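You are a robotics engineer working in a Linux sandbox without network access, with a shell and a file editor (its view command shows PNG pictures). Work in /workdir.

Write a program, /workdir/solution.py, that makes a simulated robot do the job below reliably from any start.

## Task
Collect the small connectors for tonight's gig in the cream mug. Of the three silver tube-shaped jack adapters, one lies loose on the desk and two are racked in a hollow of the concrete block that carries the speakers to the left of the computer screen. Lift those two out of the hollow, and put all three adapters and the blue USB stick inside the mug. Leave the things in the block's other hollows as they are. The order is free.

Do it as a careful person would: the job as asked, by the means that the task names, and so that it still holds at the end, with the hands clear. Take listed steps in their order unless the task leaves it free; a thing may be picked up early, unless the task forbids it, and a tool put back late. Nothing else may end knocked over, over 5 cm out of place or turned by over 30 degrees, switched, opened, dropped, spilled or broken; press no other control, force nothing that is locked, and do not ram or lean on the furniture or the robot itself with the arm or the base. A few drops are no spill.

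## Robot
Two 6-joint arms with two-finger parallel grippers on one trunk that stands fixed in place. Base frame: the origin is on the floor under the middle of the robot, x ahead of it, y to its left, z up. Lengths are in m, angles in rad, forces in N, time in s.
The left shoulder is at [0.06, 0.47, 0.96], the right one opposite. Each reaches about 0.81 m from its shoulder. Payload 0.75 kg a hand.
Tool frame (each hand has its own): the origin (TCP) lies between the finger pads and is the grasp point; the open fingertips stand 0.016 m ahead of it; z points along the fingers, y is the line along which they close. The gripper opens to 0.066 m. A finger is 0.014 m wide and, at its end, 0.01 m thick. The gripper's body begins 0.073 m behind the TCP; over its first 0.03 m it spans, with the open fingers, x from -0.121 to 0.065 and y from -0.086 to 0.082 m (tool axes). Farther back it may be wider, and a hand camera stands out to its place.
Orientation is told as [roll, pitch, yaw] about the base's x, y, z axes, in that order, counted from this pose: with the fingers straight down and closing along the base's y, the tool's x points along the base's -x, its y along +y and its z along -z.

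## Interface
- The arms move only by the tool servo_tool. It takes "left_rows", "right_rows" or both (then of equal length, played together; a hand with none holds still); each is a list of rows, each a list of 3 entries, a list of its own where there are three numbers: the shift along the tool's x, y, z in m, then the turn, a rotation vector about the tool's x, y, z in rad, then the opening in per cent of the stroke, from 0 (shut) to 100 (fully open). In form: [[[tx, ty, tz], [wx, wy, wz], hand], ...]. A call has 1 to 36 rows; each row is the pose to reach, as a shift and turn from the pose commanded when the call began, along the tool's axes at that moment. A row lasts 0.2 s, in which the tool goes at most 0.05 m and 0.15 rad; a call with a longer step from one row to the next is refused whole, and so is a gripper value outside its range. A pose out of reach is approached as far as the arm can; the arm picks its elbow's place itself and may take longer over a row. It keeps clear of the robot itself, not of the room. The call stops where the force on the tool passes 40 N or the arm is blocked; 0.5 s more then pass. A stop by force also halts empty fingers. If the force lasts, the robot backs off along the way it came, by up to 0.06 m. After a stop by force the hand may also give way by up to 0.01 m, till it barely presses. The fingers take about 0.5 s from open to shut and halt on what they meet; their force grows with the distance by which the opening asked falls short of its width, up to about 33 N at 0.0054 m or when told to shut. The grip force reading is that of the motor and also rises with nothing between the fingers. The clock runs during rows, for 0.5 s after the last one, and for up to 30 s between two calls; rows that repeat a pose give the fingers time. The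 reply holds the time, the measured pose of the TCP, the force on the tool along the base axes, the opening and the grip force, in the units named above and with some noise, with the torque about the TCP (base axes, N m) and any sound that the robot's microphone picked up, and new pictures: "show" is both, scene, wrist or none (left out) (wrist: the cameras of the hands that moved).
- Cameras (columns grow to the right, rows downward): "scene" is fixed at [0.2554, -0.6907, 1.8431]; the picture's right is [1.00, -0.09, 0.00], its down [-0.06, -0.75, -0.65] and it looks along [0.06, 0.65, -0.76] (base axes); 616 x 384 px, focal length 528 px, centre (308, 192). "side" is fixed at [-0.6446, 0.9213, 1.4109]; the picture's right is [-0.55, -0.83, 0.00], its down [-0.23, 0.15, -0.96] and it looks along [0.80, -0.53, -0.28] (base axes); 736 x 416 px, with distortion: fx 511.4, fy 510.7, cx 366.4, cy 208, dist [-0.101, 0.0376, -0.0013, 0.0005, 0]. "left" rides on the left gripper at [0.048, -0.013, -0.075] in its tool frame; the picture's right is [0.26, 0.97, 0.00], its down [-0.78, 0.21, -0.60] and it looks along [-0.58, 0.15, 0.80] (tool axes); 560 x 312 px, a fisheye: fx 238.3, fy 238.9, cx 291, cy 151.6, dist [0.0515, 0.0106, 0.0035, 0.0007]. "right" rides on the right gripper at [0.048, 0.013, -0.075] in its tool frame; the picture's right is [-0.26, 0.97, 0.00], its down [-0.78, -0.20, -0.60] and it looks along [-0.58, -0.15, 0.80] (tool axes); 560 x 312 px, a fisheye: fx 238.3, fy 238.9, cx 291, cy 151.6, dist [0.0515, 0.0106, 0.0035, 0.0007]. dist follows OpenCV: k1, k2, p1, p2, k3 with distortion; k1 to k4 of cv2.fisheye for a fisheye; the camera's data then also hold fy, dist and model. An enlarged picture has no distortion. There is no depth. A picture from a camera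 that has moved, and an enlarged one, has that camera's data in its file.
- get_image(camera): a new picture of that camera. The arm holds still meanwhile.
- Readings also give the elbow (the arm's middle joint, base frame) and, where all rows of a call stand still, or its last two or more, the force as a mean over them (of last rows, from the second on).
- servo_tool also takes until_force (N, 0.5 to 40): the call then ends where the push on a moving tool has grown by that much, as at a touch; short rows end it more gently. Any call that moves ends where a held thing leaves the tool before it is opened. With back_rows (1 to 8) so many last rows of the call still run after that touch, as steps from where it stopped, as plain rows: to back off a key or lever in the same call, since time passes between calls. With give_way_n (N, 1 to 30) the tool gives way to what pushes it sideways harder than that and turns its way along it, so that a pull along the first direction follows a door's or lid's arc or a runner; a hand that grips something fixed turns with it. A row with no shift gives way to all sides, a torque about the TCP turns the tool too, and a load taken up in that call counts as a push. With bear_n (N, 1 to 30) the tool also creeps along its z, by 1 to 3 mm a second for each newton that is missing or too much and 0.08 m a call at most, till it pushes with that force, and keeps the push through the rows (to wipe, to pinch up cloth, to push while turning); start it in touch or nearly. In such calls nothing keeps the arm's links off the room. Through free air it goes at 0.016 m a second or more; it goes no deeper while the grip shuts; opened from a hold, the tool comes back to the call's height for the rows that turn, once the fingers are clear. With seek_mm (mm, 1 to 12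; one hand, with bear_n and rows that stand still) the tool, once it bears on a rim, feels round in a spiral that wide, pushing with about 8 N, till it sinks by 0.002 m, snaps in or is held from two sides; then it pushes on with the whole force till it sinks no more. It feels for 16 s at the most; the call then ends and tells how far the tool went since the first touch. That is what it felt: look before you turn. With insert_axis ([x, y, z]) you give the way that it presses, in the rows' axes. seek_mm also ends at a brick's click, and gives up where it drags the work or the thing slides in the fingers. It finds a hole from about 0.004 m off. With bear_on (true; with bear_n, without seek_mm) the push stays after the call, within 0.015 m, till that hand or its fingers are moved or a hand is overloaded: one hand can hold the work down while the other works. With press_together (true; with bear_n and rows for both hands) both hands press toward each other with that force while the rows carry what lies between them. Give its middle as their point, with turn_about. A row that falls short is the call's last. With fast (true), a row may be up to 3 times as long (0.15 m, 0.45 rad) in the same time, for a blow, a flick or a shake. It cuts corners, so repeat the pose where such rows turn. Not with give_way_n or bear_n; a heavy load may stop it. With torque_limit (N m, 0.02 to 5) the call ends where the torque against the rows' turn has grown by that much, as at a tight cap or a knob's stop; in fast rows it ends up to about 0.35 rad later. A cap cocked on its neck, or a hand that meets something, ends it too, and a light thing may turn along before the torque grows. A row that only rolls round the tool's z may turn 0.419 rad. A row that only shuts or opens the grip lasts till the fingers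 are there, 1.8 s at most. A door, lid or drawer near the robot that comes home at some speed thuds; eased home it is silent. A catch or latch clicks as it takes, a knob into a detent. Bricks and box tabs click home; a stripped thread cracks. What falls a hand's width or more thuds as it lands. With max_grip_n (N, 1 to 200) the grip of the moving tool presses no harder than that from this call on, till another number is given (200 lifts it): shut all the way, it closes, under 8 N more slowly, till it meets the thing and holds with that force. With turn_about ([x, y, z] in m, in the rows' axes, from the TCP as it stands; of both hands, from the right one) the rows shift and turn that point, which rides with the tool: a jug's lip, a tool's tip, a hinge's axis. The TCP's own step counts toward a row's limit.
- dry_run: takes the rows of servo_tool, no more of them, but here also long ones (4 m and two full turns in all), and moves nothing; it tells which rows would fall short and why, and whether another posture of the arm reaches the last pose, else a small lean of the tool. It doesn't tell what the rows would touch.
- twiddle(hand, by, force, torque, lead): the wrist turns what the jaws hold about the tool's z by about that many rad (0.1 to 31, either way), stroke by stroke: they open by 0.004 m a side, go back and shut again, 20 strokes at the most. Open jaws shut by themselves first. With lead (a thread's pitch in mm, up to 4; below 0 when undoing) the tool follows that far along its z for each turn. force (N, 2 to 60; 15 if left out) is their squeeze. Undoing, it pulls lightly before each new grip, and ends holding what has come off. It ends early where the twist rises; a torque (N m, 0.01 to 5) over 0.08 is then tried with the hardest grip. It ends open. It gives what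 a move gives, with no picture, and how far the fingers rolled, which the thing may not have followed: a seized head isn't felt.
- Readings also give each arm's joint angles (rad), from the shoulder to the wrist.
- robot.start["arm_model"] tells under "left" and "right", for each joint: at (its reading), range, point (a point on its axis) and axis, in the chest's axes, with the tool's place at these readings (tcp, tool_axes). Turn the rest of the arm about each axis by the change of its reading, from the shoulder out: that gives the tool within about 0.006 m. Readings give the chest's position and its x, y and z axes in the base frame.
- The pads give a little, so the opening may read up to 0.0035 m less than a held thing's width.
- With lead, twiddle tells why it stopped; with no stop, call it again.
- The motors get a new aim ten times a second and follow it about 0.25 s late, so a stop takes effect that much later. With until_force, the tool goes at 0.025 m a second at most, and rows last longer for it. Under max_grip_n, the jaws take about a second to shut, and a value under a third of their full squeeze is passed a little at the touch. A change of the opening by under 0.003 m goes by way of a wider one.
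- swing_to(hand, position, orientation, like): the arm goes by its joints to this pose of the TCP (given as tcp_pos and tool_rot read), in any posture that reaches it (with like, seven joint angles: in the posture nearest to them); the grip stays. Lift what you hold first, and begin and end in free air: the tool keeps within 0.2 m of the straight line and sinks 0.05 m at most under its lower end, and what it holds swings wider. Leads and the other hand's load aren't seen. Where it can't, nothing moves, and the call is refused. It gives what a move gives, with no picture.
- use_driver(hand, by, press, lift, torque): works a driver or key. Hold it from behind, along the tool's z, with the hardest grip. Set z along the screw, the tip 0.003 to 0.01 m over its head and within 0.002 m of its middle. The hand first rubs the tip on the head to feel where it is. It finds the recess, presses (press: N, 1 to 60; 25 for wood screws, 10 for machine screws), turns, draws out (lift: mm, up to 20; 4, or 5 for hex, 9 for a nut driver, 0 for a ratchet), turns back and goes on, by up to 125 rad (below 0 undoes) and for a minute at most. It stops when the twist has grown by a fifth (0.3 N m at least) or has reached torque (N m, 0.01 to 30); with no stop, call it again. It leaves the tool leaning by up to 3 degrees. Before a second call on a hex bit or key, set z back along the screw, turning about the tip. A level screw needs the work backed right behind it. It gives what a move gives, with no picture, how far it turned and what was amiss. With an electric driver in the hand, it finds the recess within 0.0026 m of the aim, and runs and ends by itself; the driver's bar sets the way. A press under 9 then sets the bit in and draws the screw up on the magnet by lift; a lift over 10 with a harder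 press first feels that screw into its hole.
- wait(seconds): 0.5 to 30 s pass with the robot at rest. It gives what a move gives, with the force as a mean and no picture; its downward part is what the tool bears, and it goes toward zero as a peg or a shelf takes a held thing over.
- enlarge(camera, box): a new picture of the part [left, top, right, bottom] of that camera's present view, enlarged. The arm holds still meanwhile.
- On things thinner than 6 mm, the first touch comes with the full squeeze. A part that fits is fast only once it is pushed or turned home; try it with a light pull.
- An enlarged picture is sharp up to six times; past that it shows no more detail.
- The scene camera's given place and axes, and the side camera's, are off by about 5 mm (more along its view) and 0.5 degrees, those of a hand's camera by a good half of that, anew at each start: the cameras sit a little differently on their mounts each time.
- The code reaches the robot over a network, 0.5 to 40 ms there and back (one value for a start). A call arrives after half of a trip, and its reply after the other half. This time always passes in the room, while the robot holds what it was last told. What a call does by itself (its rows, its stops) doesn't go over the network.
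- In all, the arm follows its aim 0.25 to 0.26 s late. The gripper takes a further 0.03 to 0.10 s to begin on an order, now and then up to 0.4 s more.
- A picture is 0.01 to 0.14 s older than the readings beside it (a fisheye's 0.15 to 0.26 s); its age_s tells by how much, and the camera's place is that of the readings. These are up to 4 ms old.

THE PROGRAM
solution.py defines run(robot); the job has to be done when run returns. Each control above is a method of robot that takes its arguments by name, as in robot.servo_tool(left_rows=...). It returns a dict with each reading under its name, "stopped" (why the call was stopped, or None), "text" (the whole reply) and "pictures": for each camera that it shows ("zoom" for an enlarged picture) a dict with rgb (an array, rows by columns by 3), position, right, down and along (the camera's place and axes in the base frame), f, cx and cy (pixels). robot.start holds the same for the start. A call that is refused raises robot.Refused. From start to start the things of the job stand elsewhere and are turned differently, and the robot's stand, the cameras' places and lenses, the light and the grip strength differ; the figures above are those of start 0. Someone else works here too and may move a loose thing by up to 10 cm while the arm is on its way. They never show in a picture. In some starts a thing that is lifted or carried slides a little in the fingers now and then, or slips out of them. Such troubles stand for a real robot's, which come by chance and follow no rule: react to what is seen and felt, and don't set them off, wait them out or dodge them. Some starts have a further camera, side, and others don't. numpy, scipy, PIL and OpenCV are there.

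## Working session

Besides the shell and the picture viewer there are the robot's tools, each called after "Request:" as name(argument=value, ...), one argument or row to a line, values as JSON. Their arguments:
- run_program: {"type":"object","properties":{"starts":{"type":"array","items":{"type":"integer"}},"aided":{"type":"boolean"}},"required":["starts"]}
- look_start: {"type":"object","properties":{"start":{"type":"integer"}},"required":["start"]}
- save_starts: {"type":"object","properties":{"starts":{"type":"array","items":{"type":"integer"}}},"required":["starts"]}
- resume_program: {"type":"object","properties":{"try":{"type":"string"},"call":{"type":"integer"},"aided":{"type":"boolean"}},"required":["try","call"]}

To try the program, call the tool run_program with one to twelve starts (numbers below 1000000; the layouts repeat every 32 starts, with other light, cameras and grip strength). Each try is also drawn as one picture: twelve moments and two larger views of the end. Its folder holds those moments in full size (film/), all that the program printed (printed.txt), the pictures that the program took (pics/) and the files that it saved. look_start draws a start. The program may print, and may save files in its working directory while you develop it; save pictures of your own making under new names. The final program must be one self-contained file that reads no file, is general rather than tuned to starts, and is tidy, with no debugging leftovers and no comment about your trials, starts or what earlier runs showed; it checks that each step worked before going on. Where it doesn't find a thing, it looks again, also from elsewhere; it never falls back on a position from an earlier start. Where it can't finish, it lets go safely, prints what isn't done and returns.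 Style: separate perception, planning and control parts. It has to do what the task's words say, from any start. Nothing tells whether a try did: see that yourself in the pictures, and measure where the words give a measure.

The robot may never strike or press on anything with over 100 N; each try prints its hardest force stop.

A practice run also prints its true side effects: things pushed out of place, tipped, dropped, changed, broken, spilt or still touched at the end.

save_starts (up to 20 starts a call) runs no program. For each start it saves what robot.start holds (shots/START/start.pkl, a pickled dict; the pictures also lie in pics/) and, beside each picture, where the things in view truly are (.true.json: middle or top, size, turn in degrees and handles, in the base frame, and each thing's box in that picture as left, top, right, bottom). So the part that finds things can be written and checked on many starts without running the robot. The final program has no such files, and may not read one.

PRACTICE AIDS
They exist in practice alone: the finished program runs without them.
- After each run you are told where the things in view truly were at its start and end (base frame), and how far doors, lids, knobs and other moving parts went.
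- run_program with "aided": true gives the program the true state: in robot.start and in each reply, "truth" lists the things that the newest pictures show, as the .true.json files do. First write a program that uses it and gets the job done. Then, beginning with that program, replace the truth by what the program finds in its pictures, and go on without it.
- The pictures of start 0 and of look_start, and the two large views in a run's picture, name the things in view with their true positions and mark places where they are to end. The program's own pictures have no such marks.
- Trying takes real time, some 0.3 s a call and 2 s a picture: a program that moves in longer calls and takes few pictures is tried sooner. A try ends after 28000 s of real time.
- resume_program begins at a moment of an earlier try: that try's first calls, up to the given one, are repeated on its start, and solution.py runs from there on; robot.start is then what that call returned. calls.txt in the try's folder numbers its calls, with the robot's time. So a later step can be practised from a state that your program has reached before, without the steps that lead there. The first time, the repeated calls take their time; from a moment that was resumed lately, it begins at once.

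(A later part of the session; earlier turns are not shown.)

Request:
run_program(
  starts=[189,190,191,194,196,197,199,200,201,203,204,209],
  aided=true,
)

```text
start 189: the program ran to its end; ended at 385 s after 196 calls; force stops 0; side effects: none; picture: runs/039_start189/film.png
truly, at the start (base frame, m): jack adapter middle [0.642, 0.283, 1.0], turned -58.0 degrees; mug middle [0.419, 0.01, 0.847], turned 29.0 degrees; jack adapter middle [0.664, 0.25, 1.0], turned -60.0 degrees; jack adapter middle [0.474, 0.13, 0.806], turned -90.0 degrees; usb stick middle [0.546, 0.07, 0.804], turned -90.0 degrees; ctrl key middle [0.44, -0.289, 0.807], slid to -0.0 (shut 0.0, open 0.002); shift key middle [0.458, -0.299, 0.809], slid to -0.0 (shut 0.0, open 0.002); fn key middle [0.439, -0.313, 0.807], slid to -0.0 (shut 0.0, open 0.002); caps key middle [0.476, -0.295, 0.81], slid to -0.0 (shut 0.0, open 0.002); floor lamp switch middle [0.585, 0.93, 0.991], turned to 24.0 degrees (shut 0.0, open 24.0); alt key middle [0.439, -0.336, 0.807], slid to -0.0 (shut 0.0, open 0.002); tab key middle [0.494, -0.293, 0.812], slid to -0.0 (shut 0.0, open 0.002); z key middle [0.457, -0.329, 0.809], slid to -0.0 (shut 0.0, open 0.002); a key middle [0.475, -0.321, 0.81], slid to -0.0 (shut 0.0, open 0.002); interface mute button middle [0.575, -0.164, 0.836], slid to -0.0 (shut 0.0, open 0.002); tick key middle [0.512, -0.289, 0.814], slid to -0.0 (shut 0.0, open 0.002)
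truly, at the end (base frame, m): jack adapter middle [0.392, -0.011, 0.812], turned -140.0 degrees; mug middle [0.419, 0.01, 0.847], turned 29.0 degrees; jack adapter middle [0.41, 0.007, 0.812], turned -116.0 degrees; jack adapter middle [0.417, -0.01, 0.817], turned -56.0 degrees; usb stick middle [0.414, 0.013, 0.826], turned 47.0 degrees; recorder new button middle [0.56, 0.296, 0.875], slid to -0.0 (shut 0.0, open 0.002); recorder power button middle [0.556, 0.314, 0.875], slid to -0.0 (shut 0.0, open 0.002); recorder check button middle [0.564, 0.278, 0.875], slid to -0.0 (shut 0.0, open 0.002); recorder play button middle [0.568, 0.26, 0.875], slid to -0.0 (shut 0.0, open 0.002); recorder record button middle [0.572, 0.242, 0.875], slid to -0.0 (shut 0.0, open 0.002); portable recorder middle [0.588, 0.283, 0.848], turned -78.0 degrees; pocket tuner middle [0.711, 0.176, 1.013], turned -59.0 degrees; left key middle [0.433, -0.561, 0.807], slid to -0.0 (shut 0.0, open 0.002); down key middle [0.432, -0.58, 0.807], slid to -0.0 (shut 0.0, open 0.002); ctrl key middle [0.434, -0.529, 0.807], slid to -0.0 (shut 0.0, open 0.002); right key middle [0.432, -0.599, 0.807], slid to -0.0 (shut 0.0, open 0.002)
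truly, parts that move: ctrl key slides from 0 (shut) to 2 (open) mm: -0 at the start, -0 to -0 on the way, -0 at the end; shift key slides from 0 (shut) to 2 (open) mm: -0 at the start, -0 to -0 on the way, -0 at the end; fn key slides from 0 (shut) to 2 (open) mm: -0 at the start, -0 to -0 on the way, -0 at the end; caps key slides from 0 (shut) to 2 (open) mm: -0 at the start, -0 to -0 on the way, -0 at the end; floor lamp switch turns from 0 (shut) to 24 (open) degrees: 24 at the start, 24 to 24 on the way, 24 at the end; alt key slides from 0 (shut) to 2 (open) mm: -0 at the start, -0 to -0 on the way, -0 at the end; tab key slides from 0 (shut) to 2 (open) mm: -0 at the start, -0 to -0 on the way, -0 at the end; z key slides from 0 (shut) to 2 (open) mm: -0 at the start, -0 to -0 on the way, -0 at the end
A jack adapter is in the mug.
A jack adapter is in the mug.
A jack adapter is in the mug.
A USB stick is in the mug.
All four connectors are in the mug.
calls 196 pics 54 cpu 76

start 190: the program ran to its end; ended at 683 s after 307 calls; force stops 0; side effects: none; picture: runs/039_start190/film.png
truly, at the start (base frame, m): jack adapter middle [0.592, 0.283, 1.0], turned -58.0 degrees; mug middle [0.355, -0.003, 0.847], turned 172.0 degrees; jack adapter middle [0.614, 0.25, 1.0], turned -60.0 degrees; jack adapter middle [0.424, 0.13, 0.806], turned -90.0 degrees; usb stick middle [0.496, 0.07, 0.804], turned -90.0 degrees; ctrl key middle [0.39, -0.289, 0.807], slid to -0.0 (shut 0.0, open 0.002); shift key middle [0.408, -0.299, 0.809], slid to -0.0 (shut 0.0, open 0.002); fn key middle [0.389, -0.313, 0.807], slid to -0.0 (shut 0.0, open 0.002); caps key middle [0.426, -0.295, 0.81], slid to -0.0 (shut 0.0, open 0.002); interface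 link button middle [0.525, -0.129, 0.836], slid to -0.0 (shut 0.0, open 0.002); interface mute button middle [0.524, -0.165, 0.836], slid to -0.0 (shut 0.0, open 0.002); piano f 2 key middle [0.341, -0.119, 0.73], turned to -0.0 degrees (shut 0.0, open 3.0); piano g 2 key middle [0.342, -0.143, 0.73], turned to -0.0 degrees (shut 0.0, open 3.0); piano e 2 key middle [0.342, -0.096, 0.73], turned to -0.0 degrees (shut 0.0, open 3.0); piano a 2 key middle [0.342, -0.167, 0.73], turned to -0.0 degrees (shut 0.0, open 3.0); tab key middle [0.444, -0.293, 0.812], slid to -0.0 (shut 0.0, open 0.002)
truly, at the end (base frame, m): jack adapter middle [0.685, 0.294, 1.0], turned -71.0 degrees; mug middle [0.355, -0.003, 0.847], turned 172.0 degrees; jack adapter middle [0.377, 0.004, 0.813], turned -128.0 degrees; jack adapter middle [0.372, -0.011, 0.812], turned -139.0 degrees; usb stick middle [0.377, -0.023, 0.823], turned -31.0 degrees; recorder new button middle [0.51, 0.296, 0.875], slid to -0.0 (shut 0.0, open 0.002); recorder check button middle [0.514, 0.278, 0.875], slid to -0.0 (shut 0.0, open 0.002); recorder power button middle [0.506, 0.314, 0.875], slid to -0.0 (shut 0.0, open 0.002); recorder play button middle [0.518, 0.26, 0.875], slid to -0.0 (shut 0.0, open 0.002); recorder record button middle [0.522, 0.242, 0.875], slid to -0.0 (shut 0.0, open 0.002); portable recorder middle [0.538, 0.283, 0.848], turned -78.0 degrees; pocket tuner middle [0.661, 0.176, 1.013], turned -59.0 degrees; left key middle [0.383, -0.561, 0.807], slid to -0.0 (shut 0.0, open 0.002); down key middle [0.382, -0.58, 0.807], slid to -0.0 (shut 0.0, open 0.002); ctrl key middle [0.383, -0.529, 0.807], slid to -0.0 (shut 0.0, open 0.002); right key middle [0.382, -0.599, 0.807], slid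 to -0.0 (shut 0.0, open 0.002)
truly, parts that move: ctrl key slides from 0 (shut) to 2 (open) mm: -0 at the start, -0 to -0 on the way, -0 at the end; shift key slides from 0 (shut) to 2 (open) mm: -0 at the start, -0 to -0 on the way, -0 at the end; fn key slides from 0 (shut) to 2 (open) mm: -0 at the start, -0 to -0 on the way, -0 at the end; caps key slides from 0 (shut) to 2 (open) mm: -0 at the start, -0 to -0 on the way, -0 at the end; interface link button slides from 0 (shut) to 2 (open) mm: -0 at the start, -0 to -0 on the way, -0 at the end; interface mute button slides from 0 (shut) to 2 (open) mm: -0 at the start, -0 to -0 on the way, -0 at the end; piano f 2 key turns from 0 (shut) to 3 (open) degrees: -0 at the start, -0 to -0 on the way, -0 at the end; piano g 2 key turns from 0 (shut) to 3 (open) degrees: -0 at the start, -0 to -0 on the way, -0 at the end
A jack adapter is in the mug.
An adapter lies too deep in the hollow for the fingers.
A jack adapter is in the mug.
A USB stick is in the mug.
An adapter lies too deep in the hollow for the fingers.
An adapter lies too deep in the hollow for the fingers.
Not seen to go into the mug: 1 x jack adapter
calls 307 pics 103 cpu 212

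start 191: the program ran to its end; ended at 429 s after 222 calls; force stops 0; side effects: none; picture: runs/039_start191/film.png
truly, at the start (base frame, m): jack adapter middle [0.642, 0.383, 1.0], turned -58.0 degrees; mug middle [0.409, -0.005, 0.847], turned -67.0 degrees; jack adapter middle [0.664, 0.35, 1.0], turned -60.0 degrees; jack adapter middle [0.474, 0.23, 0.806], turned -90.0 degrees; usb stick middle [0.546, 0.17, 0.804], turned -90.0 degrees; ctrl key middle [0.44, -0.189, 0.807], slid to -0.0 (shut 0.0, open 0.002); fn key middle [0.439, -0.213, 0.807], slid to -0.0 (shut 0.0, open 0.002); shift key middle [0.458, -0.199, 0.809], slid to -0.0 (shut 0.0, open 0.002); alt key middle [0.439, -0.236, 0.807], slid to -0.0 (shut 0.0, open 0.002); caps key middle [0.476, -0.195, 0.81], slid to -0.0 (shut 0.0, open 0.002); z key middle [0.457, -0.229, 0.809], slid to -0.0 (shut 0.0, open 0.002); a key middle [0.475, -0.221, 0.81], slid to -0.0 (shut 0.0, open 0.002); x key middle [0.456, -0.248, 0.809], slid to -0.0 (shut 0.0, open 0.002); tab key middle [0.494, -0.193, 0.812], slid to -0.0 (shut 0.0, open 0.002); s key middle [0.475, -0.239, 0.81], slid to -0.0 (shut 0.0, open 0.002); q key middle [0.493, -0.216, 0.812], slid to -0.0 (shut 0.0, open 0.002)
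truly, at the end (base frame, m): jack adapter middle [0.41, 0.011, 0.812], turned -31.0 degrees; mug middle [0.409, -0.005, 0.847], turned -67.0 degrees; jack adapter middle [0.416, 0.0, 0.812], turned 146.0 degrees; jack adapter middle [0.398, 0.001, 0.816], turned 95.0 degrees; usb stick middle [0.402, 0.017, 0.821], turned -117.0 degrees; recorder record button middle [0.572, 0.342, 0.875], slid to -0.0 (shut 0.0, open 0.002); recorder play button middle [0.568, 0.36, 0.875], slid to -0.0 (shut 0.0, open 0.002); recorder check button middle [0.564, 0.378, 0.875], slid to -0.0 (shut 0.0, open 0.002); recorder new button middle [0.56, 0.396, 0.875], slid to -0.0 (shut 0.0, open 0.002); recorder power button middle [0.556, 0.414, 0.875], slid to -0.0 (shut 0.0, open 0.002); portable recorder middle [0.588, 0.383, 0.848], turned -78.0 degrees; pocket tuner middle [0.711, 0.276, 1.013], turned -59.0 degrees; piano c 2 key middle [0.392, 0.052, 0.73], turned to -0.0 degrees (shut 0.0, open 3.0); pad dot key middle [0.43, -0.559, 0.807], slid to -0.0 (shut 0.0, open 0.002); enter key middle [0.43, -0.578, 0.807], slid to -0.0 (shut 0.0, open 0.002); pad 0 key middle [0.431, -0.531, 0.807], slid to -0.0 (shut 0.0, open 0.002)
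truly, parts that move: ctrl key slides from 0 (shut) to 2 (open) mm: -0 at the start, -0 to -0 on the way, -0 at the end; fn key slides from 0 (shut) to 2 (open) mm: -0 at the start, -0 to -0 on the way, -0 at the end; shift key slides from 0 (shut) to 2 (open) mm: -0 at the start, -0 to -0 on the way, -0 at the end; alt key slides from 0 (shut) to 2 (open) mm: -0 at the start, -0 to -0 on the way, -0 at the end; caps key slides from 0 (shut) to 2 (open) mm: -0 at the start, -0 to -0 on the way, -0 at the end; z key slides from 0 (shut) to 2 (open) mm: -0 at the start, -0 to -0 on the way, -0 at the end; a key slides from 0 (shut) to 2 (open) mm: -0 at the start, -0 to -0 on the way, -0 at the end; x key slides from 0 (shut) to 2 (open) mm: -0 at the start, -0 to -0 on the way, -0 at the end
A jack adapter is in the mug.
A jack adapter is in the mug.
A jack adapter is in the mug.
A USB stick is in the mug.
All four connectors are in the mug.
calls 222 pics 59 cpu 81

start 194: the program ran to its end; ended at 383 s after 191 calls; force stops 0; side effects: none; picture: runs/039_start194/film.png
truly, at the start (base frame, m): jack adapter middle [0.642, 0.333, 1.0], turned -58.0 degrees; mug middle [0.426, 0.073, 0.847], turned 24.0 degrees; jack adapter middle [0.664, 0.3, 1.0], turned -60.0 degrees; jack adapter middle [0.474, 0.18, 0.806], turned -90.0 degrees; usb stick middle [0.546, 0.12, 0.804], turned -90.0 degrees; ctrl key middle [0.44, -0.239, 0.807], slid to -0.0 (shut 0.0, open 0.002); piano f 2 key middle [0.391, -0.069, 0.73], turned to -0.0 degrees (shut 0.0, open 3.0); piano e 2 key middle [0.392, -0.046, 0.73], turned to -0.0 degrees (shut 0.0, open 3.0); piano g 2 key middle [0.392, -0.092, 0.73], turned to -0.0 degrees (shut 0.0, open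 3.0); piano d 2 key middle [0.393, -0.022, 0.731], turned to -0.0 degrees (shut 0.0, open 3.0); piano a 2 key middle [0.392, -0.117, 0.73], turned to -0.0 degrees (shut 0.0, open 3.0); piano c 2 key middle [0.392, 0.002, 0.73], turned to -0.0 degrees (shut 0.0, open 3.0); piano b 2 key middle [0.391, -0.14, 0.73], turned to -0.0 degrees (shut 0.0, open 3.0); fn key middle [0.439, -0.263, 0.807], slid to -0.0 (shut 0.0, open 0.002); shift key middle [0.458, -0.249, 0.809], slid to -0.0 (shut 0.0, open 0.002); piano c 3 key middle [0.392, -0.163, 0.73], turned to -0.0 degrees (shut 0.0, open 3.0)
truly, at the end (base frame, m): jack adapter middle [0.392, 0.072, 0.812], turned 163.0 degrees; mug middle [0.426, 0.073, 0.847], turned 24.0 degrees; jack adapter middle [0.411, 0.068, 0.812], turned -5.0 degrees; jack adapter middle [0.413, 0.072, 0.817], turned -77.0 degrees; usb stick middle [0.418, 0.061, 0.823], turned -105.0 degrees; recorder play button middle [0.568, 0.31, 0.875], slid to -0.0 (shut 0.0, open 0.002); recorder record button middle [0.572, 0.292, 0.875], slid to -0.0 (shut 0.0, open 0.002); recorder check button middle [0.564, 0.328, 0.875], slid to -0.0 (shut 0.0, open 0.002); recorder new button middle [0.56, 0.346, 0.875], slid to -0.0 (shut 0.0, open 0.002); recorder power button middle [0.556, 0.364, 0.875], slid to -0.0 (shut 0.0, open 0.002); portable recorder middle [0.588, 0.333, 0.848], turned -78.0 degrees; pocket tuner middle [0.711, 0.226, 1.013], turned -59.0 degrees; right key middle [0.432, -0.549, 0.807], slid to -0.0 (shut 0.0, open 0.002); pad 0 key middle [0.431, -0.581, 0.807], slid to -0.0 (shut 0.0, open 0.002); down key middle [0.432, -0.53, 0.807], slid to -0.0 (shut 0.0, open 0.002); left key middle [0.433, -0.511, 0.807], slid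 to -0.0 (shut 0.0, open 0.002)
truly, parts that move: ctrl key slides from 0 (shut) to 2 (open) mm: -0 at the start, -0 to -0 on the way, -0 at the end; piano f 2 key turns from 0 (shut) to 3 (open) degrees: -0 at the start, -0 to -0 on the way, -0 at the end; piano e 2 key turns from 0 (shut) to 3 (open) degrees: -0 at the start, -0 to -0 on the way, -0 at the end; piano g 2 key turns from 0 (shut) to 3 (open) degrees: -0 at the start, -0 to -0 on the way, -0 at the end; piano d 2 key turns from 0 (shut) to 3 (open) degrees: -0 at the start, -0 to -0 on the way, -0 at the end; piano a 2 key turns from 0 (shut) to 3 (open) degrees: -0 at the start, -0 to -0 on the way, -0 at the end; piano c 2 key turns from 0 (shut) to 3 (open) degrees: -0 at the start, -0 to -0 on the way, -0 at the end; piano b 2 key turns from 0 (shut) to 3 (open) degrees: -0 at the start, -0 to -0 on the way, -0 at the end
A jack adapter is in the mug.
A jack adapter is in the mug.
A jack adapter is in the mug.
A USB stick is in the mug.
All four connectors are in the mug.
calls 191 pics 54 cpu 81

start 196: the program ran to its end; ended at 392 s after 195 calls; force stops 0; side effects: none; picture: runs/039_start196/film.png
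truly, at the start (base frame, m): jack adapter middle [0.642, 0.283, 1.0], turned -58.0 degrees; mug middle [0.446, 0.039, 0.847], turned 91.0 degrees; jack adapter middle [0.664, 0.25, 1.0], turned -60.0 degrees; jack adapter middle [0.474, 0.13, 0.806], turned -90.0 degrees; usb stick middle [0.546, 0.07, 0.804], turned -90.0 degrees; floor lamp switch middle [0.585, 0.93, 0.991], turned to 24.0 degrees (shut 0.0, open 24.0); ctrl key middle [0.44, -0.289, 0.807], slid to -0.0 (shut 0.0, open 0.002); piano f 2 key middle [0.391, -0.119, 0.73], turned to -0.0 degrees (shut 0.0, open 3.0); piano e 2 key middle [0.392, -0.096, 0.73], turned to -0.0 degrees (shut 0.0, open 3.0); piano g 2 key middle [0.392, -0.142, 0.73], turned to -0.0 degrees (shut 0.0, open 3.0); piano d 2 key middle [0.393, -0.072, 0.731], turned to -0.0 degrees (shut 0.0, open 3.0); piano c 2 key middle [0.392, -0.048, 0.73], turned to -0.0 degrees (shut 0.0, open 3.0); piano a 2 key middle [0.392, -0.167, 0.73], turned to -0.0 degrees (shut 0.0, open 3.0); shift key middle [0.458, -0.299, 0.809], slid to -0.0 (shut 0.0, open 0.002); fn key middle [0.439, -0.313, 0.807], slid to -0.0 (shut 0.0, open 0.002); piano b 2 key middle [0.391, -0.19, 0.73], turned to -0.0 degrees (shut 0.0, open 3.0)
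truly, at the end (base frame, m): jack adapter middle [0.448, 0.025, 0.813], turned 30.0 degrees; mug middle [0.446, 0.039, 0.847], turned 91.0 degrees; jack adapter middle [0.436, 0.014, 0.812], turned -149.0 degrees; jack adapter middle [0.448, 0.012, 0.82], turned 7.0 degrees; usb stick middle [0.445, 0.023, 0.829], turned 16.0 degrees; recorder new button middle [0.56, 0.296, 0.875], slid to -0.0 (shut 0.0, open 0.002); recorder power button middle [0.556, 0.314, 0.875], slid to -0.0 (shut 0.0, open 0.002); recorder check button middle [0.564, 0.278, 0.875], slid to -0.0 (shut 0.0, open 0.002); recorder play button middle [0.568, 0.26, 0.875], slid to -0.0 (shut 0.0, open 0.002); recorder record button middle [0.572, 0.242, 0.875], slid to -0.0 (shut 0.0, open 0.002); portable recorder middle [0.588, 0.283, 0.848], turned -78.0 degrees; pocket tuner middle [0.711, 0.176, 1.013], turned -59.0 degrees; left key middle [0.433, -0.561, 0.807], slid to -0.0 (shut 0.0, open 0.002); ctrl key middle [0.434, -0.529, 0.807], slid to -0.0 (shut 0.0, open 0.002); down key middle [0.432, -0.58, 0.807], slid to -0.0 (shut 0.0, open 0.002); right key middle [0.432, -0.599, 0.807], slid to -0.0 (shut 0.0, open 0.002)
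truly, parts that move: floor lamp switch turns from 0 (shut) to 24 (open) degrees: 24 at the start, 24 to 24 on the way, 24 at the end; ctrl key slides from 0 (shut) to 2 (open) mm: -0 at the start, -0 to -0 on the way, -0 at the end; piano f 2 key turns from 0 (shut) to 3 (open) degrees: -0 at the start, -0 to -0 on the way, -0 at the end; piano e 2 key turns from 0 (shut) to 3 (open) degrees: -0 at the start, -0 to -0 on the way, -0 at the end; piano g 2 key turns from 0 (shut) to 3 (open) degrees: -0 at the start, -0 to -0 on the way, -0 at the end; piano d 2 key turns from 0 (shut) to 3 (open) degrees: -0 at the start, -0 to -0 on the way, -0 at the end; piano c 2 key turns from 0 (shut) to 3 (open) degrees: -0 at the start, -0 to -0 on the way, -0 at the end; piano a 2 key turns from 0 (shut) to 3 (open) degrees: -0 at the start, -0 to -0 on the way, -0 at the end
A jack adapter is in the mug.
A jack adapter is in the mug.
A jack adapter is in the mug.
A USB stick is in the mug.
All four connectors are in the mug.
calls 195 pics 53 cpu 90

start 197: the program ran to its end; ended at 394 s after 208 calls; force stops 0; side effects: none; picture: runs/039_start197/film.png
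truly, at the start (base frame, m): jack adapter middle [0.592, 0.333, 1.0], turned -58.0 degrees; mug middle [0.397, -0.054, 0.847], turned -154.0 degrees; jack adapter middle [0.614, 0.3, 1.0], turned -60.0 degrees; jack adapter middle [0.424, 0.18, 0.806], turned -90.0 degrees; usb stick middle [0.496, 0.12, 0.804], turned -90.0 degrees; ctrl key middle [0.39, -0.239, 0.807], slid to -0.0 (shut 0.0, open 0.002); fn key middle [0.389, -0.263, 0.807], slid to -0.0 (shut 0.0, open 0.002); shift key middle [0.408, -0.249, 0.809], slid to -0.0 (shut 0.0, open 0.002); caps key middle [0.426, -0.245, 0.81], slid to -0.0 (shut 0.0, open 0.002); alt key middle [0.389, -0.286, 0.807], slid to -0.0 (shut 0.0, open 0.002); tab key middle [0.444, -0.243, 0.812], slid to -0.0 (shut 0.0, open 0.002); z key middle [0.407, -0.279, 0.809], slid to -0.0 (shut 0.0, open 0.002); a key middle [0.425, -0.271, 0.81], slid to -0.0 (shut 0.0, open 0.002); tick key middle [0.462, -0.239, 0.814], slid to -0.0 (shut 0.0, open 0.002); q key middle [0.444, -0.266, 0.812], slid to -0.0 (shut 0.0, open 0.002); x key middle [0.406, -0.298, 0.809], slid to -0.0 (shut 0.0, open 0.002)
truly, at the end (base frame, m): jack adapter middle [0.405, -0.04, 0.812], turned 134.0 degrees; mug middle [0.397, -0.054, 0.847], turned -154.0 degrees; jack adapter middle [0.43, -0.053, 0.813], turned 162.0 degrees; jack adapter middle [0.417, -0.043, 0.813], turned -34.0 degrees; usb stick middle [0.399, -0.048, 0.821], turned 21.0 degrees; recorder record button middle [0.522, 0.292, 0.875], slid to -0.0 (shut 0.0, open 0.002); recorder play button middle [0.518, 0.31, 0.875], slid to -0.0 (shut 0.0, open 0.002); recorder check button middle [0.514, 0.328, 0.875], slid to -0.0 (shut 0.0, open 0.002); recorder new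 button middle [0.51, 0.346, 0.875], slid to -0.0 (shut 0.0, open 0.002); recorder power button middle [0.506, 0.364, 0.875], slid to -0.0 (shut 0.0, open 0.002); portable recorder middle [0.538, 0.333, 0.848], turned -78.0 degrees; pocket tuner middle [0.661, 0.226, 1.013], turned -59.0 degrees; right key middle [0.382, -0.549, 0.807], slid to -0.0 (shut 0.0, open 0.002); pad 0 key middle [0.381, -0.581, 0.807], slid to -0.0 (shut 0.0, open 0.002); down key middle [0.382, -0.53, 0.807], slid to -0.0 (shut 0.0, open 0.002); left key middle [0.383, -0.511, 0.807], slid to -0.0 (shut 0.0, open 0.002)
truly, parts that move: ctrl key slides from 0 (shut) to 2 (open) mm: -0 at the start, -0 to -0 on the way, -0 at the end; fn key slides from 0 (shut) to 2 (open) mm: -0 at the start, -0 to -0 on the way, -0 at the end; shift key slides from 0 (shut) to 2 (open) mm: -0 at the start, -0 to -0 on the way, -0 at the end; caps key slides from 0 (shut) to 2 (open) mm: -0 at the start, -0 to -0 on the way, -0 at the end; alt key slides from 0 (shut) to 2 (open) mm: -0 at the start, -0 to -0 on the way, -0 at the end; tab key slides from 0 (shut) to 2 (open) mm: -0 at the start, -0 to -0 on the way, -0 at the end; z key slides from 0 (shut) to 2 (open) mm: -0 at the start, -0 to -0 on the way, -0 at the end; a key slides from 0 (shut) to 2 (open) mm: -0 at the start, -0 to -0 on the way, -0 at the end
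A jack adapter is in the mug.
A jack adapter is in the mug.
A jack adapter is in the mug.
A USB stick is in the mug.
All four connectors are in the mug.
calls 208 pics 56 cpu 76

start 199: the program ran to its end; ended at 399 s after 199 calls; force stops 0; side effects: none; picture: runs/039_start199/film.png
truly, at the start (base frame, m): jack adapter middle [0.642, 0.283, 1.0], turned -58.0 degrees; mug middle [0.4, -0.062, 0.847], turned 56.0 degrees; jack adapter middle [0.474, 0.13, 0.806], turned -90.0 degrees; usb stick middle [0.546, 0.07, 0.804], turned -90.0 degrees; ctrl key middle [0.44, -0.289, 0.807], slid to -0.0 (shut 0.0, open 0.002); fn key middle [0.439, -0.313, 0.807], slid to -0.0 (shut 0.0, open 0.002); shift key middle [0.458, -0.299, 0.809], slid to -0.0 (shut 0.0, open 0.002); caps key middle [0.476, -0.295, 0.81], slid to -0.0 (shut 0.0, open 0.002); alt key middle [0.439, -0.336, 0.807], slid to -0.0 (shut 0.0, open 0.002); z key middle [0.457, -0.329, 0.809], slid to -0.0 (shut 0.0, open 0.002); tab key middle [0.494, -0.293, 0.812], slid to -0.0 (shut 0.0, open 0.002); a key middle [0.475, -0.321, 0.81], slid to -0.0 (shut 0.0, open 0.002); floor lamp switch middle [0.585, 0.93, 0.991], turned to 24.0 degrees (shut 0.0, open 24.0); x key middle [0.456, -0.348, 0.809], slid to -0.0 (shut 0.0, open 0.002); tick key middle [0.512, -0.289, 0.814], slid to -0.0 (shut 0.0, open 0.002); q key middle [0.493, -0.316, 0.812], slid to -0.0 (shut 0.0, open 0.002)
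truly, at the end (base frame, m): jack adapter middle [0.397, -0.079, 0.812], turned -161.0 degrees; mug middle [0.4, -0.062, 0.847], turned 56.0 degrees; jack adapter middle [0.395, -0.073, 0.821], turned -160.0 degrees; usb stick middle [0.383, -0.082, 0.826], turned -86.0 degrees; recorder new button middle [0.56, 0.296, 0.875], slid to -0.0 (shut 0.0, open 0.002); recorder check button middle [0.564, 0.278, 0.875], slid to -0.0 (shut 0.0, open 0.002); recorder power button middle [0.556, 0.314, 0.875], slid to -0.0 (shut 0.0, open 0.002); recorder play button middle [0.568, 0.26, 0.875], slid to -0.0 (shut 0.0, open 0.002); recorder record button middle [0.572, 0.242, 0.875], slid to -0.0 (shut 0.0, open 0.002); portable recorder middle [0.588, 0.283, 0.848], turned -78.0 degrees; pocket tuner middle [0.711, 0.176, 1.013], turned -59.0 degrees; left key middle [0.433, -0.561, 0.807], slid to -0.0 (shut 0.0, open 0.002); down key middle [0.432, -0.58, 0.807], slid to -0.0 (shut 0.0, open 0.002); ctrl key middle [0.433, -0.529, 0.807], slid to -0.0 (shut 0.0, open 0.002); right key middle [0.432, -0.599, 0.807], slid to -0.0 (shut 0.0, open 0.002); menu key middle [0.434, -0.499, 0.807], slid to -0.0 (shut 0.0, open 0.002)
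truly, parts that move: ctrl key slides from 0 (shut) to 2 (open) mm: -0 at the start, -0 to -0 on the way, -0 at the end; fn key slides from 0 (shut) to 2 (open) mm: -0 at the start, -0 to -0 on the way, -0 at the end; shift key slides from 0 (shut) to 2 (open) mm: -0 at the start, -0 to -0 on the way, -0 at the end; caps key slides from 0 (shut) to 2 (open) mm: -0 at the start, -0 to -0 on the way, -0 at the end; alt key slides from 0 (shut) to 2 (open) mm: -0 at the start, -0 to -0 on the way, -0 at the end; z key slides from 0 (shut) to 2 (open) mm: -0 at the start, -0 to -0 on the way, -0 at the end; tab key slides from 0 (shut) to 2 (open) mm: -0 at the start, -0 to -0 on the way, -0 at the end; a key slides from 0 (shut) to 2 (open) mm: -0 at the start, -0 to -0 on the way, -0 at the end
A jack adapter is in the mug.
A jack adapter is in the mug.
A jack adapter is in the mug.
A USB stick is in the mug.
All four connectors are in the mug.
calls 199 pics 59 cpu 86

start 200: the program ran to its end; ended at 403 s after 217 calls; force stops 0; side effects: none; picture: runs/039_start200/film.png
truly, at the start (base frame, m): jack adapter middle [0.592, 0.233, 1.0], turned -58.0 degrees; mug middle [0.343, 0.056, 0.847], turned 88.0 degrees; jack adapter middle [0.614, 0.2, 1.0], turned -60.0 degrees; jack adapter middle [0.424, 0.08, 0.806], turned -90.0 degrees; usb stick middle [0.496, 0.02, 0.804], turned -90.0 degrees; space bar middle [0.387, -0.456, 0.807], slid to -0.0 (shut 0.0, open 0.002); n key middle [0.404, -0.472, 0.809], slid to -0.0 (shut 0.0, open 0.002); b key middle [0.405, -0.454, 0.809], slid to -0.0 (shut 0.0, open 0.002); m key middle [0.404, -0.491, 0.809], slid to -0.0 (shut 0.0, open 0.002); alt key middle [0.385, -0.525, 0.807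], slid to -0.0 (shut 0.0, open 0.002); v key middle [0.405, -0.435, 0.809], slid to -0.0 (shut 0.0, open 0.002); comma key middle [0.404, -0.51, 0.809], slid to -0.0 (shut 0.0, open 0.002); c key middle [0.406, -0.417, 0.809], slid to -0.0 (shut 0.0, open 0.002); h key middle [0.423, -0.464, 0.81], slid to -0.0 (shut 0.0, open 0.002); j key middle [0.422, -0.482, 0.81], slid to -0.0 (shut 0.0, open 0.002); dot key middle [0.403, -0.528, 0.809], slid to -0.0 (shut 0.0, open 0.002)
truly, at the end (base frame, m): jack adapter middle [0.356, 0.028, 0.813], turned 137.0 degrees; mug middle [0.343, 0.056, 0.847], turned 88.0 degrees; jack adapter middle [0.341, 0.049, 0.813], turned -65.0 degrees; jack adapter middle [0.349, 0.038, 0.813], turned 124.0 degrees; usb stick middle [0.33, 0.022, 0.833], turned -46.0 degrees; recorder power button middle [0.506, 0.264, 0.875], slid to -0.0 (shut 0.0, open 0.002); recorder new button middle [0.51, 0.246, 0.875], slid to -0.0 (shut 0.0, open 0.002); recorder check button middle [0.514, 0.228, 0.875], slid to -0.0 (shut 0.0, open 0.002); recorder play button middle [0.518, 0.21, 0.875], slid to -0.0 (shut 0.0, open 0.002); recorder record button middle [0.522, 0.192, 0.875], slid to -0.0 (shut 0.0, open 0.002); portable recorder middle [0.538, 0.233, 0.848], turned -78.0 degrees; pocket tuner middle [0.661, 0.126, 1.013], turned -59.0 degrees; menu key middle [0.384, -0.549, 0.807], slid to -0.0 (shut 0.0, open 0.002); ctrl key middle [0.384, -0.579, 0.807], slid to -0.0 (shut 0.0, open 0.002); alt key middle [0.385, -0.525, 0.807], slid to -0.0 (shut 0.0, open 0.002); left key middle [0.383, -0.611, 0.807], slid to -0.0 (shut 0.0, open 0.002)
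truly, parts that move: space bar slides from 0 (shut) to 2 (open) mm: -0 at the start, -0 to -0 on the way, -0 at the end; n key slides from 0 (shut) to 2 (open) mm: -0 at the start, -0 to -0 on the way, -0 at the end; b key slides from 0 (shut) to 2 (open) mm: -0 at the start, -0 to -0 on the way, -0 at the end; m key slides from 0 (shut) to 2 (open) mm: -0 at the start, -0 to -0 on the way, -0 at the end; alt key slides from 0 (shut) to 2 (open) mm: -0 at the start, -0 to -0 on the way, -0 at the end; v key slides from 0 (shut) to 2 (open) mm: -0 at the start, -0 to -0 on the way, -0 at the end; comma key slides from 0 (shut) to 2 (open) mm: -0 at the start, -0 to -0 on the way, -0 at the end; c key slides from 0 (shut) to 2 (open) mm: -0 at the start, -0 to -0 on the way, -0 at the end
A jack adapter is in the mug.
A jack adapter is in the mug.
A jack adapter is in the mug.
A USB stick is in the mug.
All four connectors are in the mug.
calls 217 pics 57 cpu 82

start 201: the program ran to its end; ended at 423 s after 217 calls; force stops 0; side effects: none; picture: runs/039_start201/film.png
truly, at the start (base frame, m): jack adapter middle [0.692, 0.333, 1.0], turned -58.0 degrees; mug middle [0.485, 0.039, 0.847], turned -140.0 degrees; jack adapter middle [0.714, 0.3, 1.0], turned -60.0 degrees; jack adapter middle [0.524, 0.18, 0.806], turned -90.0 degrees; usb stick middle [0.596, 0.12, 0.804], turned -90.0 degrees; ctrl key middle [0.49, -0.239, 0.807], slid to -0.0 (shut 0.0, open 0.002); fn key middle [0.489, -0.263, 0.807], slid to -0.0 (shut 0.0, open 0.002); shift key middle [0.508, -0.249, 0.809], slid to -0.0 (shut 0.0, open 0.002); piano g 2 key middle [0.442, -0.092, 0.73], turned to -0.0 degrees (shut 0.0, open 3.0); piano a 2 key middle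 [0.442, -0.117, 0.73], turned to -0.0 degrees (shut 0.0, open 3.0); piano f 2 key middle [0.441, -0.069, 0.73], turned to -0.0 degrees (shut 0.0, open 3.0); piano b 2 key middle [0.441, -0.14, 0.73], turned to -0.0 degrees (shut 0.0, open 3.0); alt key middle [0.489, -0.286, 0.807], slid to -0.0 (shut 0.0, open 0.002); piano e 2 key middle [0.442, -0.046, 0.73], turned to -0.0 degrees (shut 0.0, open 3.0); piano c 3 key middle [0.442, -0.163, 0.73], turned to -0.0 degrees (shut 0.0, open 3.0); caps key middle [0.526, -0.245, 0.81], slid to -0.0 (shut 0.0, open 0.002)
truly, at the end (base frame, m): mug middle [0.485, 0.039, 0.847], turned -140.0 degrees; jack adapter middle [0.472, 0.053, 0.831], turned -76.0 degrees; jack adapter middle [0.5, 0.039, 0.813], turned 84.0 degrees; usb stick middle [0.506, 0.053, 0.819], turned -114.0 degrees; recorder play button middle [0.618, 0.31, 0.875], slid to -0.0 (shut 0.0, open 0.002); recorder check button middle [0.614, 0.328, 0.875], slid to -0.0 (shut 0.0, open 0.002); recorder record button middle [0.622, 0.292, 0.875], slid to -0.0 (shut 0.0, open 0.002); recorder new button middle [0.61, 0.346, 0.875], slid to -0.0 (shut 0.0, open 0.002); recorder power button middle [0.606, 0.364, 0.875], slid to -0.0 (shut 0.0, open 0.002); portable recorder middle [0.638, 0.333, 0.848], turned -78.0 degrees; pocket tuner middle [0.761, 0.226, 1.013], turned -59.0 degrees; piano c 2 key middle [0.442, 0.002, 0.73], turned to -0.0 degrees (shut 0.0, open 3.0); right key middle [0.482, -0.549, 0.807], slid to -0.0 (shut 0.0, open 0.002); down key middle [0.482, -0.53, 0.807], slid to -0.0 (shut 0.0, open 0.002); pad 0 key middle [0.481, -0.581, 0.807], slid to -0.0 (shut 0.0, open 0.002); left key middle [0.483, -0.511, 0.807], slid to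 -0.0 (shut 0.0, open 0.002)
truly, parts that move: ctrl key slides from 0 (shut) to 2 (open) mm: -0 at the start, -0 to -0 on the way, -0 at the end; fn key slides from 0 (shut) to 2 (open) mm: -0 at the start, -0 to -0 on the way, -0 at the end; shift key slides from 0 (shut) to 2 (open) mm: -0 at the start, -0 to -0 on the way, -0 at the end; piano g 2 key turns from 0 (shut) to 3 (open) degrees: -0 at the start, -0 to -0 on the way, -0 at the end; piano a 2 key turns from 0 (shut) to 3 (open) degrees: -0 at the start, -0 to -0 on the way, -0 at the end; piano f 2 key turns from 0 (shut) to 3 (open) degrees: -0 at the start, -0 to -0 on the way, -0 at the end; piano b 2 key turns from 0 (shut) to 3 (open) degrees: -0 at the start, -0 to -0 on the way, -0 at the end; alt key slides from 0 (shut) to 2 (open) mm: -0 at the start, -0 to -0 on the way, -0 at the end
A jack adapter is in the mug.
A jack adapter is in the mug.
A jack adapter is in the mug.
A USB stick is in the mug.
All four connectors are in the mug.
calls 217 pics 57 cpu 87

start 203: the program ran to its end; ended at 452 s after 232 calls; force stops 0; side effects: none; picture: runs/039_start203/film.png
truly, at the start (base frame, m): jack adapter middle [0.592, 0.283, 1.0], turned -58.0 degrees; mug middle [0.386, -0.008, 0.847], turned 15.0 degrees; jack adapter middle [0.614, 0.25, 1.0], turned -60.0 degrees; jack adapter middle [0.424, 0.13, 0.806], turned -90.0 degrees; usb stick middle [0.496, 0.07, 0.804], turned -90.0 degrees; floor lamp switch middle [0.535, 0.93, 0.991], turned to 24.0 degrees (shut 0.0, open 24.0); ctrl key middle [0.39, -0.289, 0.807], slid to -0.0 (shut 0.0, open 0.002); shift key middle [0.408, -0.299, 0.809], slid to -0.0 (shut 0.0, open 0.002); fn key middle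 [0.389, -0.313, 0.807], slid to -0.0 (shut 0.0, open 0.002); caps key middle [0.426, -0.295, 0.81], slid to -0.0 (shut 0.0, open 0.002); interface mute button middle [0.525, -0.164, 0.836], slid to -0.0 (shut 0.0, open 0.002); tab key middle [0.444, -0.293, 0.812], slid to -0.0 (shut 0.0, open 0.002); interface link button middle [0.525, -0.129, 0.836], slid to -0.0 (shut 0.0, open 0.002); tick key middle [0.462, -0.289, 0.814], slid to -0.0 (shut 0.0, open 0.002); z key middle [0.407, -0.329, 0.809], slid to -0.0 (shut 0.0, open 0.002); alt key middle [0.389, -0.336, 0.807], slid to -0.0 (shut 0.0, open 0.002)
truly, at the end (base frame, m): jack adapter middle [0.371, -0.027, 0.817], turned -78.0 degrees; mug middle [0.386, -0.009, 0.847], turned 15.0 degrees; jack adapter middle [0.37, -0.02, 0.812], turned 2.0 degrees; jack adapter middle [0.374, -0.006, 0.824], turned 0.0 degrees; usb stick middle [0.36, -0.011, 0.827], turned -107.0 degrees; recorder check button middle [0.514, 0.278, 0.875], slid to -0.0 (shut 0.0, open 0.002); recorder new button middle [0.51, 0.296, 0.875], slid to -0.0 (shut 0.0, open 0.002); recorder play button middle [0.518, 0.26, 0.875], slid to -0.0 (shut 0.0, open 0.002); recorder power button middle [0.506, 0.314, 0.875], slid to -0.0 (shut 0.0, open 0.002); recorder record button middle [0.522, 0.242, 0.875], slid to -0.0 (shut 0.0, open 0.002); portable recorder middle [0.538, 0.283, 0.848], turned -78.0 degrees; left key middle [0.383, -0.561, 0.807], slid to -0.0 (shut 0.0, open 0.002); ctrl key middle [0.384, -0.529, 0.807], slid to -0.0 (shut 0.0, open 0.002); down key middle [0.382, -0.58, 0.807], slid to -0.0 (shut 0.0, open 0.002); right key middle [0.382, -0.599, 0.807], slid to -0.0 (shut 0.0, open 0.002); menu key middle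 [0.384, -0.499, 0.807], slid to -0.0 (shut 0.0, open 0.002)
truly, parts that move: floor lamp switch turns from 0 (shut) to 24 (open) degrees: 24 at the start, 24 to 24 on the way, 24 at the end; ctrl key slides from 0 (shut) to 2 (open) mm: -0 at the start, -0 to -0 on the way, -0 at the end; shift key slides from 0 (shut) to 2 (open) mm: -0 at the start, -0 to -0 on the way, -0 at the end; fn key slides from 0 (shut) to 2 (open) mm: -0 at the start, -0 to -0 on the way, -0 at the end; caps key slides from 0 (shut) to 2 (open) mm: -0 at the start, -0 to -0 on the way, -0 at the end; interface mute button slides from 0 (shut) to 2 (open) mm: -0 at the start, -0 to -0 on the way, -0 at the end; tab key slides from 0 (shut) to 2 (open) mm: -0 at the start, -0 to -0 on the way, -0 at the end; interface link button slides from 0 (shut) to 2 (open) mm: -0 at the start, -0 to -0 on the way, -0 at the end
A jack adapter is in the mug.
Setback: the hand did not get into the mug
Setback: the hand did not get into the mug
A jack adapter is in the mug.
A jack adapter is in the mug.
Setback: the USB stick is not where it was
A USB stick is in the mug.
All four connectors are in the mug.
calls 232 pics 64 cpu 97

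start 204: the program ran to its end; ended at 419 s after 214 calls; force stops 0; side effects: none; picture: runs/039_start204/film.png
truly, at the start (base frame, m): jack adapter middle [0.692, 0.283, 1.0], turned -58.0 degrees; mug middle [0.456, -0.052, 0.847], turned -32.0 degrees; jack adapter middle [0.714, 0.25, 1.0], turned -60.0 degrees; jack adapter middle [0.524, 0.13, 0.806], turned -90.0 degrees; usb stick middle [0.596, 0.07, 0.804], turned -90.0 degrees; ctrl key middle [0.49, -0.289, 0.807], slid to -0.0 (shut 0.0, open 0.002); fn key middle [0.489, -0.313, 0.807], slid to -0.0 (shut 0.0, open 0.002); shift key middle [0.508, -0.299, 0.809], slid to -0.0 (shut 0.0, open 0.002); alt key middle [0.489, -0.336, 0.807], slid to -0.0 (shut 0.0, open 0.002); caps key middle [0.526, -0.295, 0.81], slid to -0.0 (shut 0.0, open 0.002); z key middle [0.507, -0.329, 0.809], slid to -0.0 (shut 0.0, open 0.002); a key middle [0.525, -0.321, 0.81], slid to -0.0 (shut 0.0, open 0.002); tab key middle [0.544, -0.293, 0.812], slid to -0.0 (shut 0.0, open 0.002); piano a 2 key middle [0.442, -0.167, 0.73], turned to -0.0 degrees (shut 0.0, open 3.0); piano b 2 key middle [0.441, -0.19, 0.73], turned to -0.0 degrees (shut 0.0, open 3.0); piano g 2 key middle [0.442, -0.142, 0.73], turned to -0.0 degrees (shut 0.0, open 3.0)
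truly, at the end (base frame, m): jack adapter middle [0.506, -0.061, 0.813], turned 41.0 degrees; mug middle [0.505, -0.081, 0.847], turned -34.0 degrees; jack adapter middle [0.476, -0.08, 0.813], turned -154.0 degrees; jack adapter middle [0.495, -0.063, 0.813], turned 41.0 degrees; usb stick middle [0.491, -0.078, 0.824], turned 42.0 degrees; recorder new button middle [0.61, 0.296, 0.875], slid to -0.0 (shut 0.0, open 0.002); recorder power button middle [0.606, 0.314, 0.875], slid to -0.0 (shut 0.0, open 0.002); recorder check button middle [0.614, 0.278, 0.875], slid to -0.0 (shut 0.0, open 0.002); recorder play button middle [0.618, 0.26, 0.875], slid to -0.0 (shut 0.0, open 0.002); recorder record button middle [0.622, 0.242, 0.875], slid to -0.0 (shut 0.0, open 0.002); portable recorder middle [0.638, 0.283, 0.848], turned -78.0 degrees; pocket tuner middle [0.761, 0.176, 1.013], turned -59.0 degrees; left key middle [0.483, -0.561, 0.807], slid to -0.0 (shut 0.0, open 0.002); ctrl key middle [0.484, -0.529, 0.807], slid to -0.0 (shut 0.0, open 0.002); down key middle [0.482, -0.58, 0.807], slid to -0.0 (shut 0.0, open 0.002); menu key middle [0.484, -0.499, 0.807], slid to -0.0 (shut 0.0, open 0.002)
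truly, parts that move: ctrl key slides from 0 (shut) to 2 (open) mm: -0 at the start, -0 to -0 on the way, -0 at the end; fn key slides from 0 (shut) to 2 (open) mm: -0 at the start, -0 to -0 on the way, -0 at the end; shift key slides from 0 (shut) to 2 (open) mm: -0 at the start, -0 to -0 on the way, -0 at the end; alt key slides from 0 (shut) to 2 (open) mm: -0 at the start, -0 to -0 on the way, -0 at the end; caps key slides from 0 (shut) to 2 (open) mm: -0 at the start, -0 to -0 on the way, -0 at the end; z key slides from 0 (shut) to 2 (open) mm: -0 at the start, -0 to -0 on the way, -0 at the end; a key slides from 0 (shut) to 2 (open) mm: -0 at the start, -0 to -0 on the way, -0 at the end; tab key slides from 0 (shut) to 2 (open) mm: -0 at the start, -0 to -0 on the way, -0 at the end
A jack adapter is in the mug.
A jack adapter is in the mug.
A jack adapter is in the mug.
A USB stick is in the mug.
All four connectors are in the mug.
calls 214 pics 59 cpu 87

start 209: the program ran to its end; ended at 437 s after 224 calls; force stops 0; side effects: none; picture: runs/039_start209/film.png
truly, at the start (base frame, m): jack adapter middle [0.642, 0.283, 1.0], turned -58.0 degrees; mug middle [0.415, 0.053, 0.847], turned 3.0 degrees; jack adapter middle [0.664, 0.25, 1.0], turned -60.0 degrees; jack adapter middle [0.474, 0.13, 0.806], turned -90.0 degrees; usb stick middle [0.546, 0.07, 0.804], turned -90.0 degrees; floor lamp switch middle [0.585, 0.93, 0.991], turned to 24.0 degrees (shut 0.0, open 24.0); piano d 2 key middle [0.393, -0.072, 0.731], turned to -0.0 degrees (shut 0.0, open 3.0); piano e 2 key middle [0.392, -0.096, 0.73], turned to -0.0 degrees (shut 0.0, open 3.0); piano c 2 key middle [0.392, -0.048, 0.73], turned to -0.0 degrees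 (shut 0.0, open 3.0); piano f 2 key middle [0.391, -0.119, 0.73], turned to -0.0 degrees (shut 0.0, open 3.0); piano g 2 key middle [0.392, -0.142, 0.73], turned to -0.0 degrees (shut 0.0, open 3.0); piano a 2 key middle [0.392, -0.167, 0.73], turned to -0.0 degrees (shut 0.0, open 3.0); ctrl key middle [0.44, -0.289, 0.807], slid to -0.0 (shut 0.0, open 0.002); piano b 2 key middle [0.391, -0.19, 0.73], turned to -0.0 degrees (shut 0.0, open 3.0); interface link button middle [0.575, -0.129, 0.836], slid to -0.0 (shut 0.0, open 0.002); piano c 3 key middle [0.392, -0.213, 0.73], turned to -0.0 degrees (shut 0.0, open 3.0)
truly, at the end (base frame, m): jack adapter middle [0.388, 0.053, 0.812], turned -74.0 degrees; mug middle [0.415, 0.053, 0.847], turned 3.0 degrees; jack adapter middle [0.416, 0.054, 0.813], turned 180.0 degrees; jack adapter middle [0.406, 0.056, 0.816], turned 154.0 degrees; usb stick middle [0.398, 0.059, 0.827], turned 101.0 degrees; recorder power button middle [0.556, 0.314, 0.875], slid to -0.0 (shut 0.0, open 0.002); recorder new button middle [0.56, 0.296, 0.875], slid to -0.0 (shut 0.0, open 0.002); recorder check button middle [0.564, 0.278, 0.875], slid to -0.0 (shut 0.0, open 0.002); recorder play button middle [0.568, 0.26, 0.875], slid to -0.0 (shut 0.0, open 0.002); recorder record button middle [0.572, 0.242, 0.875], slid to -0.0 (shut 0.0, open 0.002); portable recorder middle [0.588, 0.283, 0.848], turned -78.0 degrees; pocket tuner middle [0.711, 0.176, 1.013], turned -59.0 degrees; left key middle [0.433, -0.561, 0.807], slid to -0.0 (shut 0.0, open 0.002); down key middle [0.432, -0.58, 0.807], slid to -0.0 (shut 0.0, open 0.002); ctrl key middle [0.434, -0.529, 0.807], slid to -0.0 (shut 0.0, open 0.002); right key middle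 [0.432, -0.599, 0.807], slid to -0.0 (shut 0.0, open 0.002)
truly, parts that move: floor lamp switch turns from 0 (shut) to 24 (open) degrees: 24 at the start, 24 to 24 on the way, 24 at the end; piano d 2 key turns from 0 (shut) to 3 (open) degrees: -0 at the start, -0 to -0 on the way, -0 at the end; piano e 2 key turns from 0 (shut) to 3 (open) degrees: -0 at the start, -0 to -0 on the way, -0 at the end; piano c 2 key turns from 0 (shut) to 3 (open) degrees: -0 at the start, -0 to -0 on the way, -0 at the end; piano f 2 key turns from 0 (shut) to 3 (open) degrees: -0 at the start, -0 to -0 on the way, -0 at the end; piano g 2 key turns from 0 (shut) to 3 (open) degrees: -0 at the start, -0 to -0 on the way, -0 at the end; piano a 2 key turns from 0 (shut) to 3 (open) degrees: -0 at the start, -0 to -0 on the way, -0 at the end; ctrl key slides from 0 (shut) to 2 (open) mm: -0 at the start, -0 to -0 on the way, -0 at the end
A jack adapter is in the mug.
A jack adapter is in the mug.
A jack adapter is in the mug.
A USB stick is in the mug.
All four connectors are in the mug.
calls 224 pics 58 cpu 89
```

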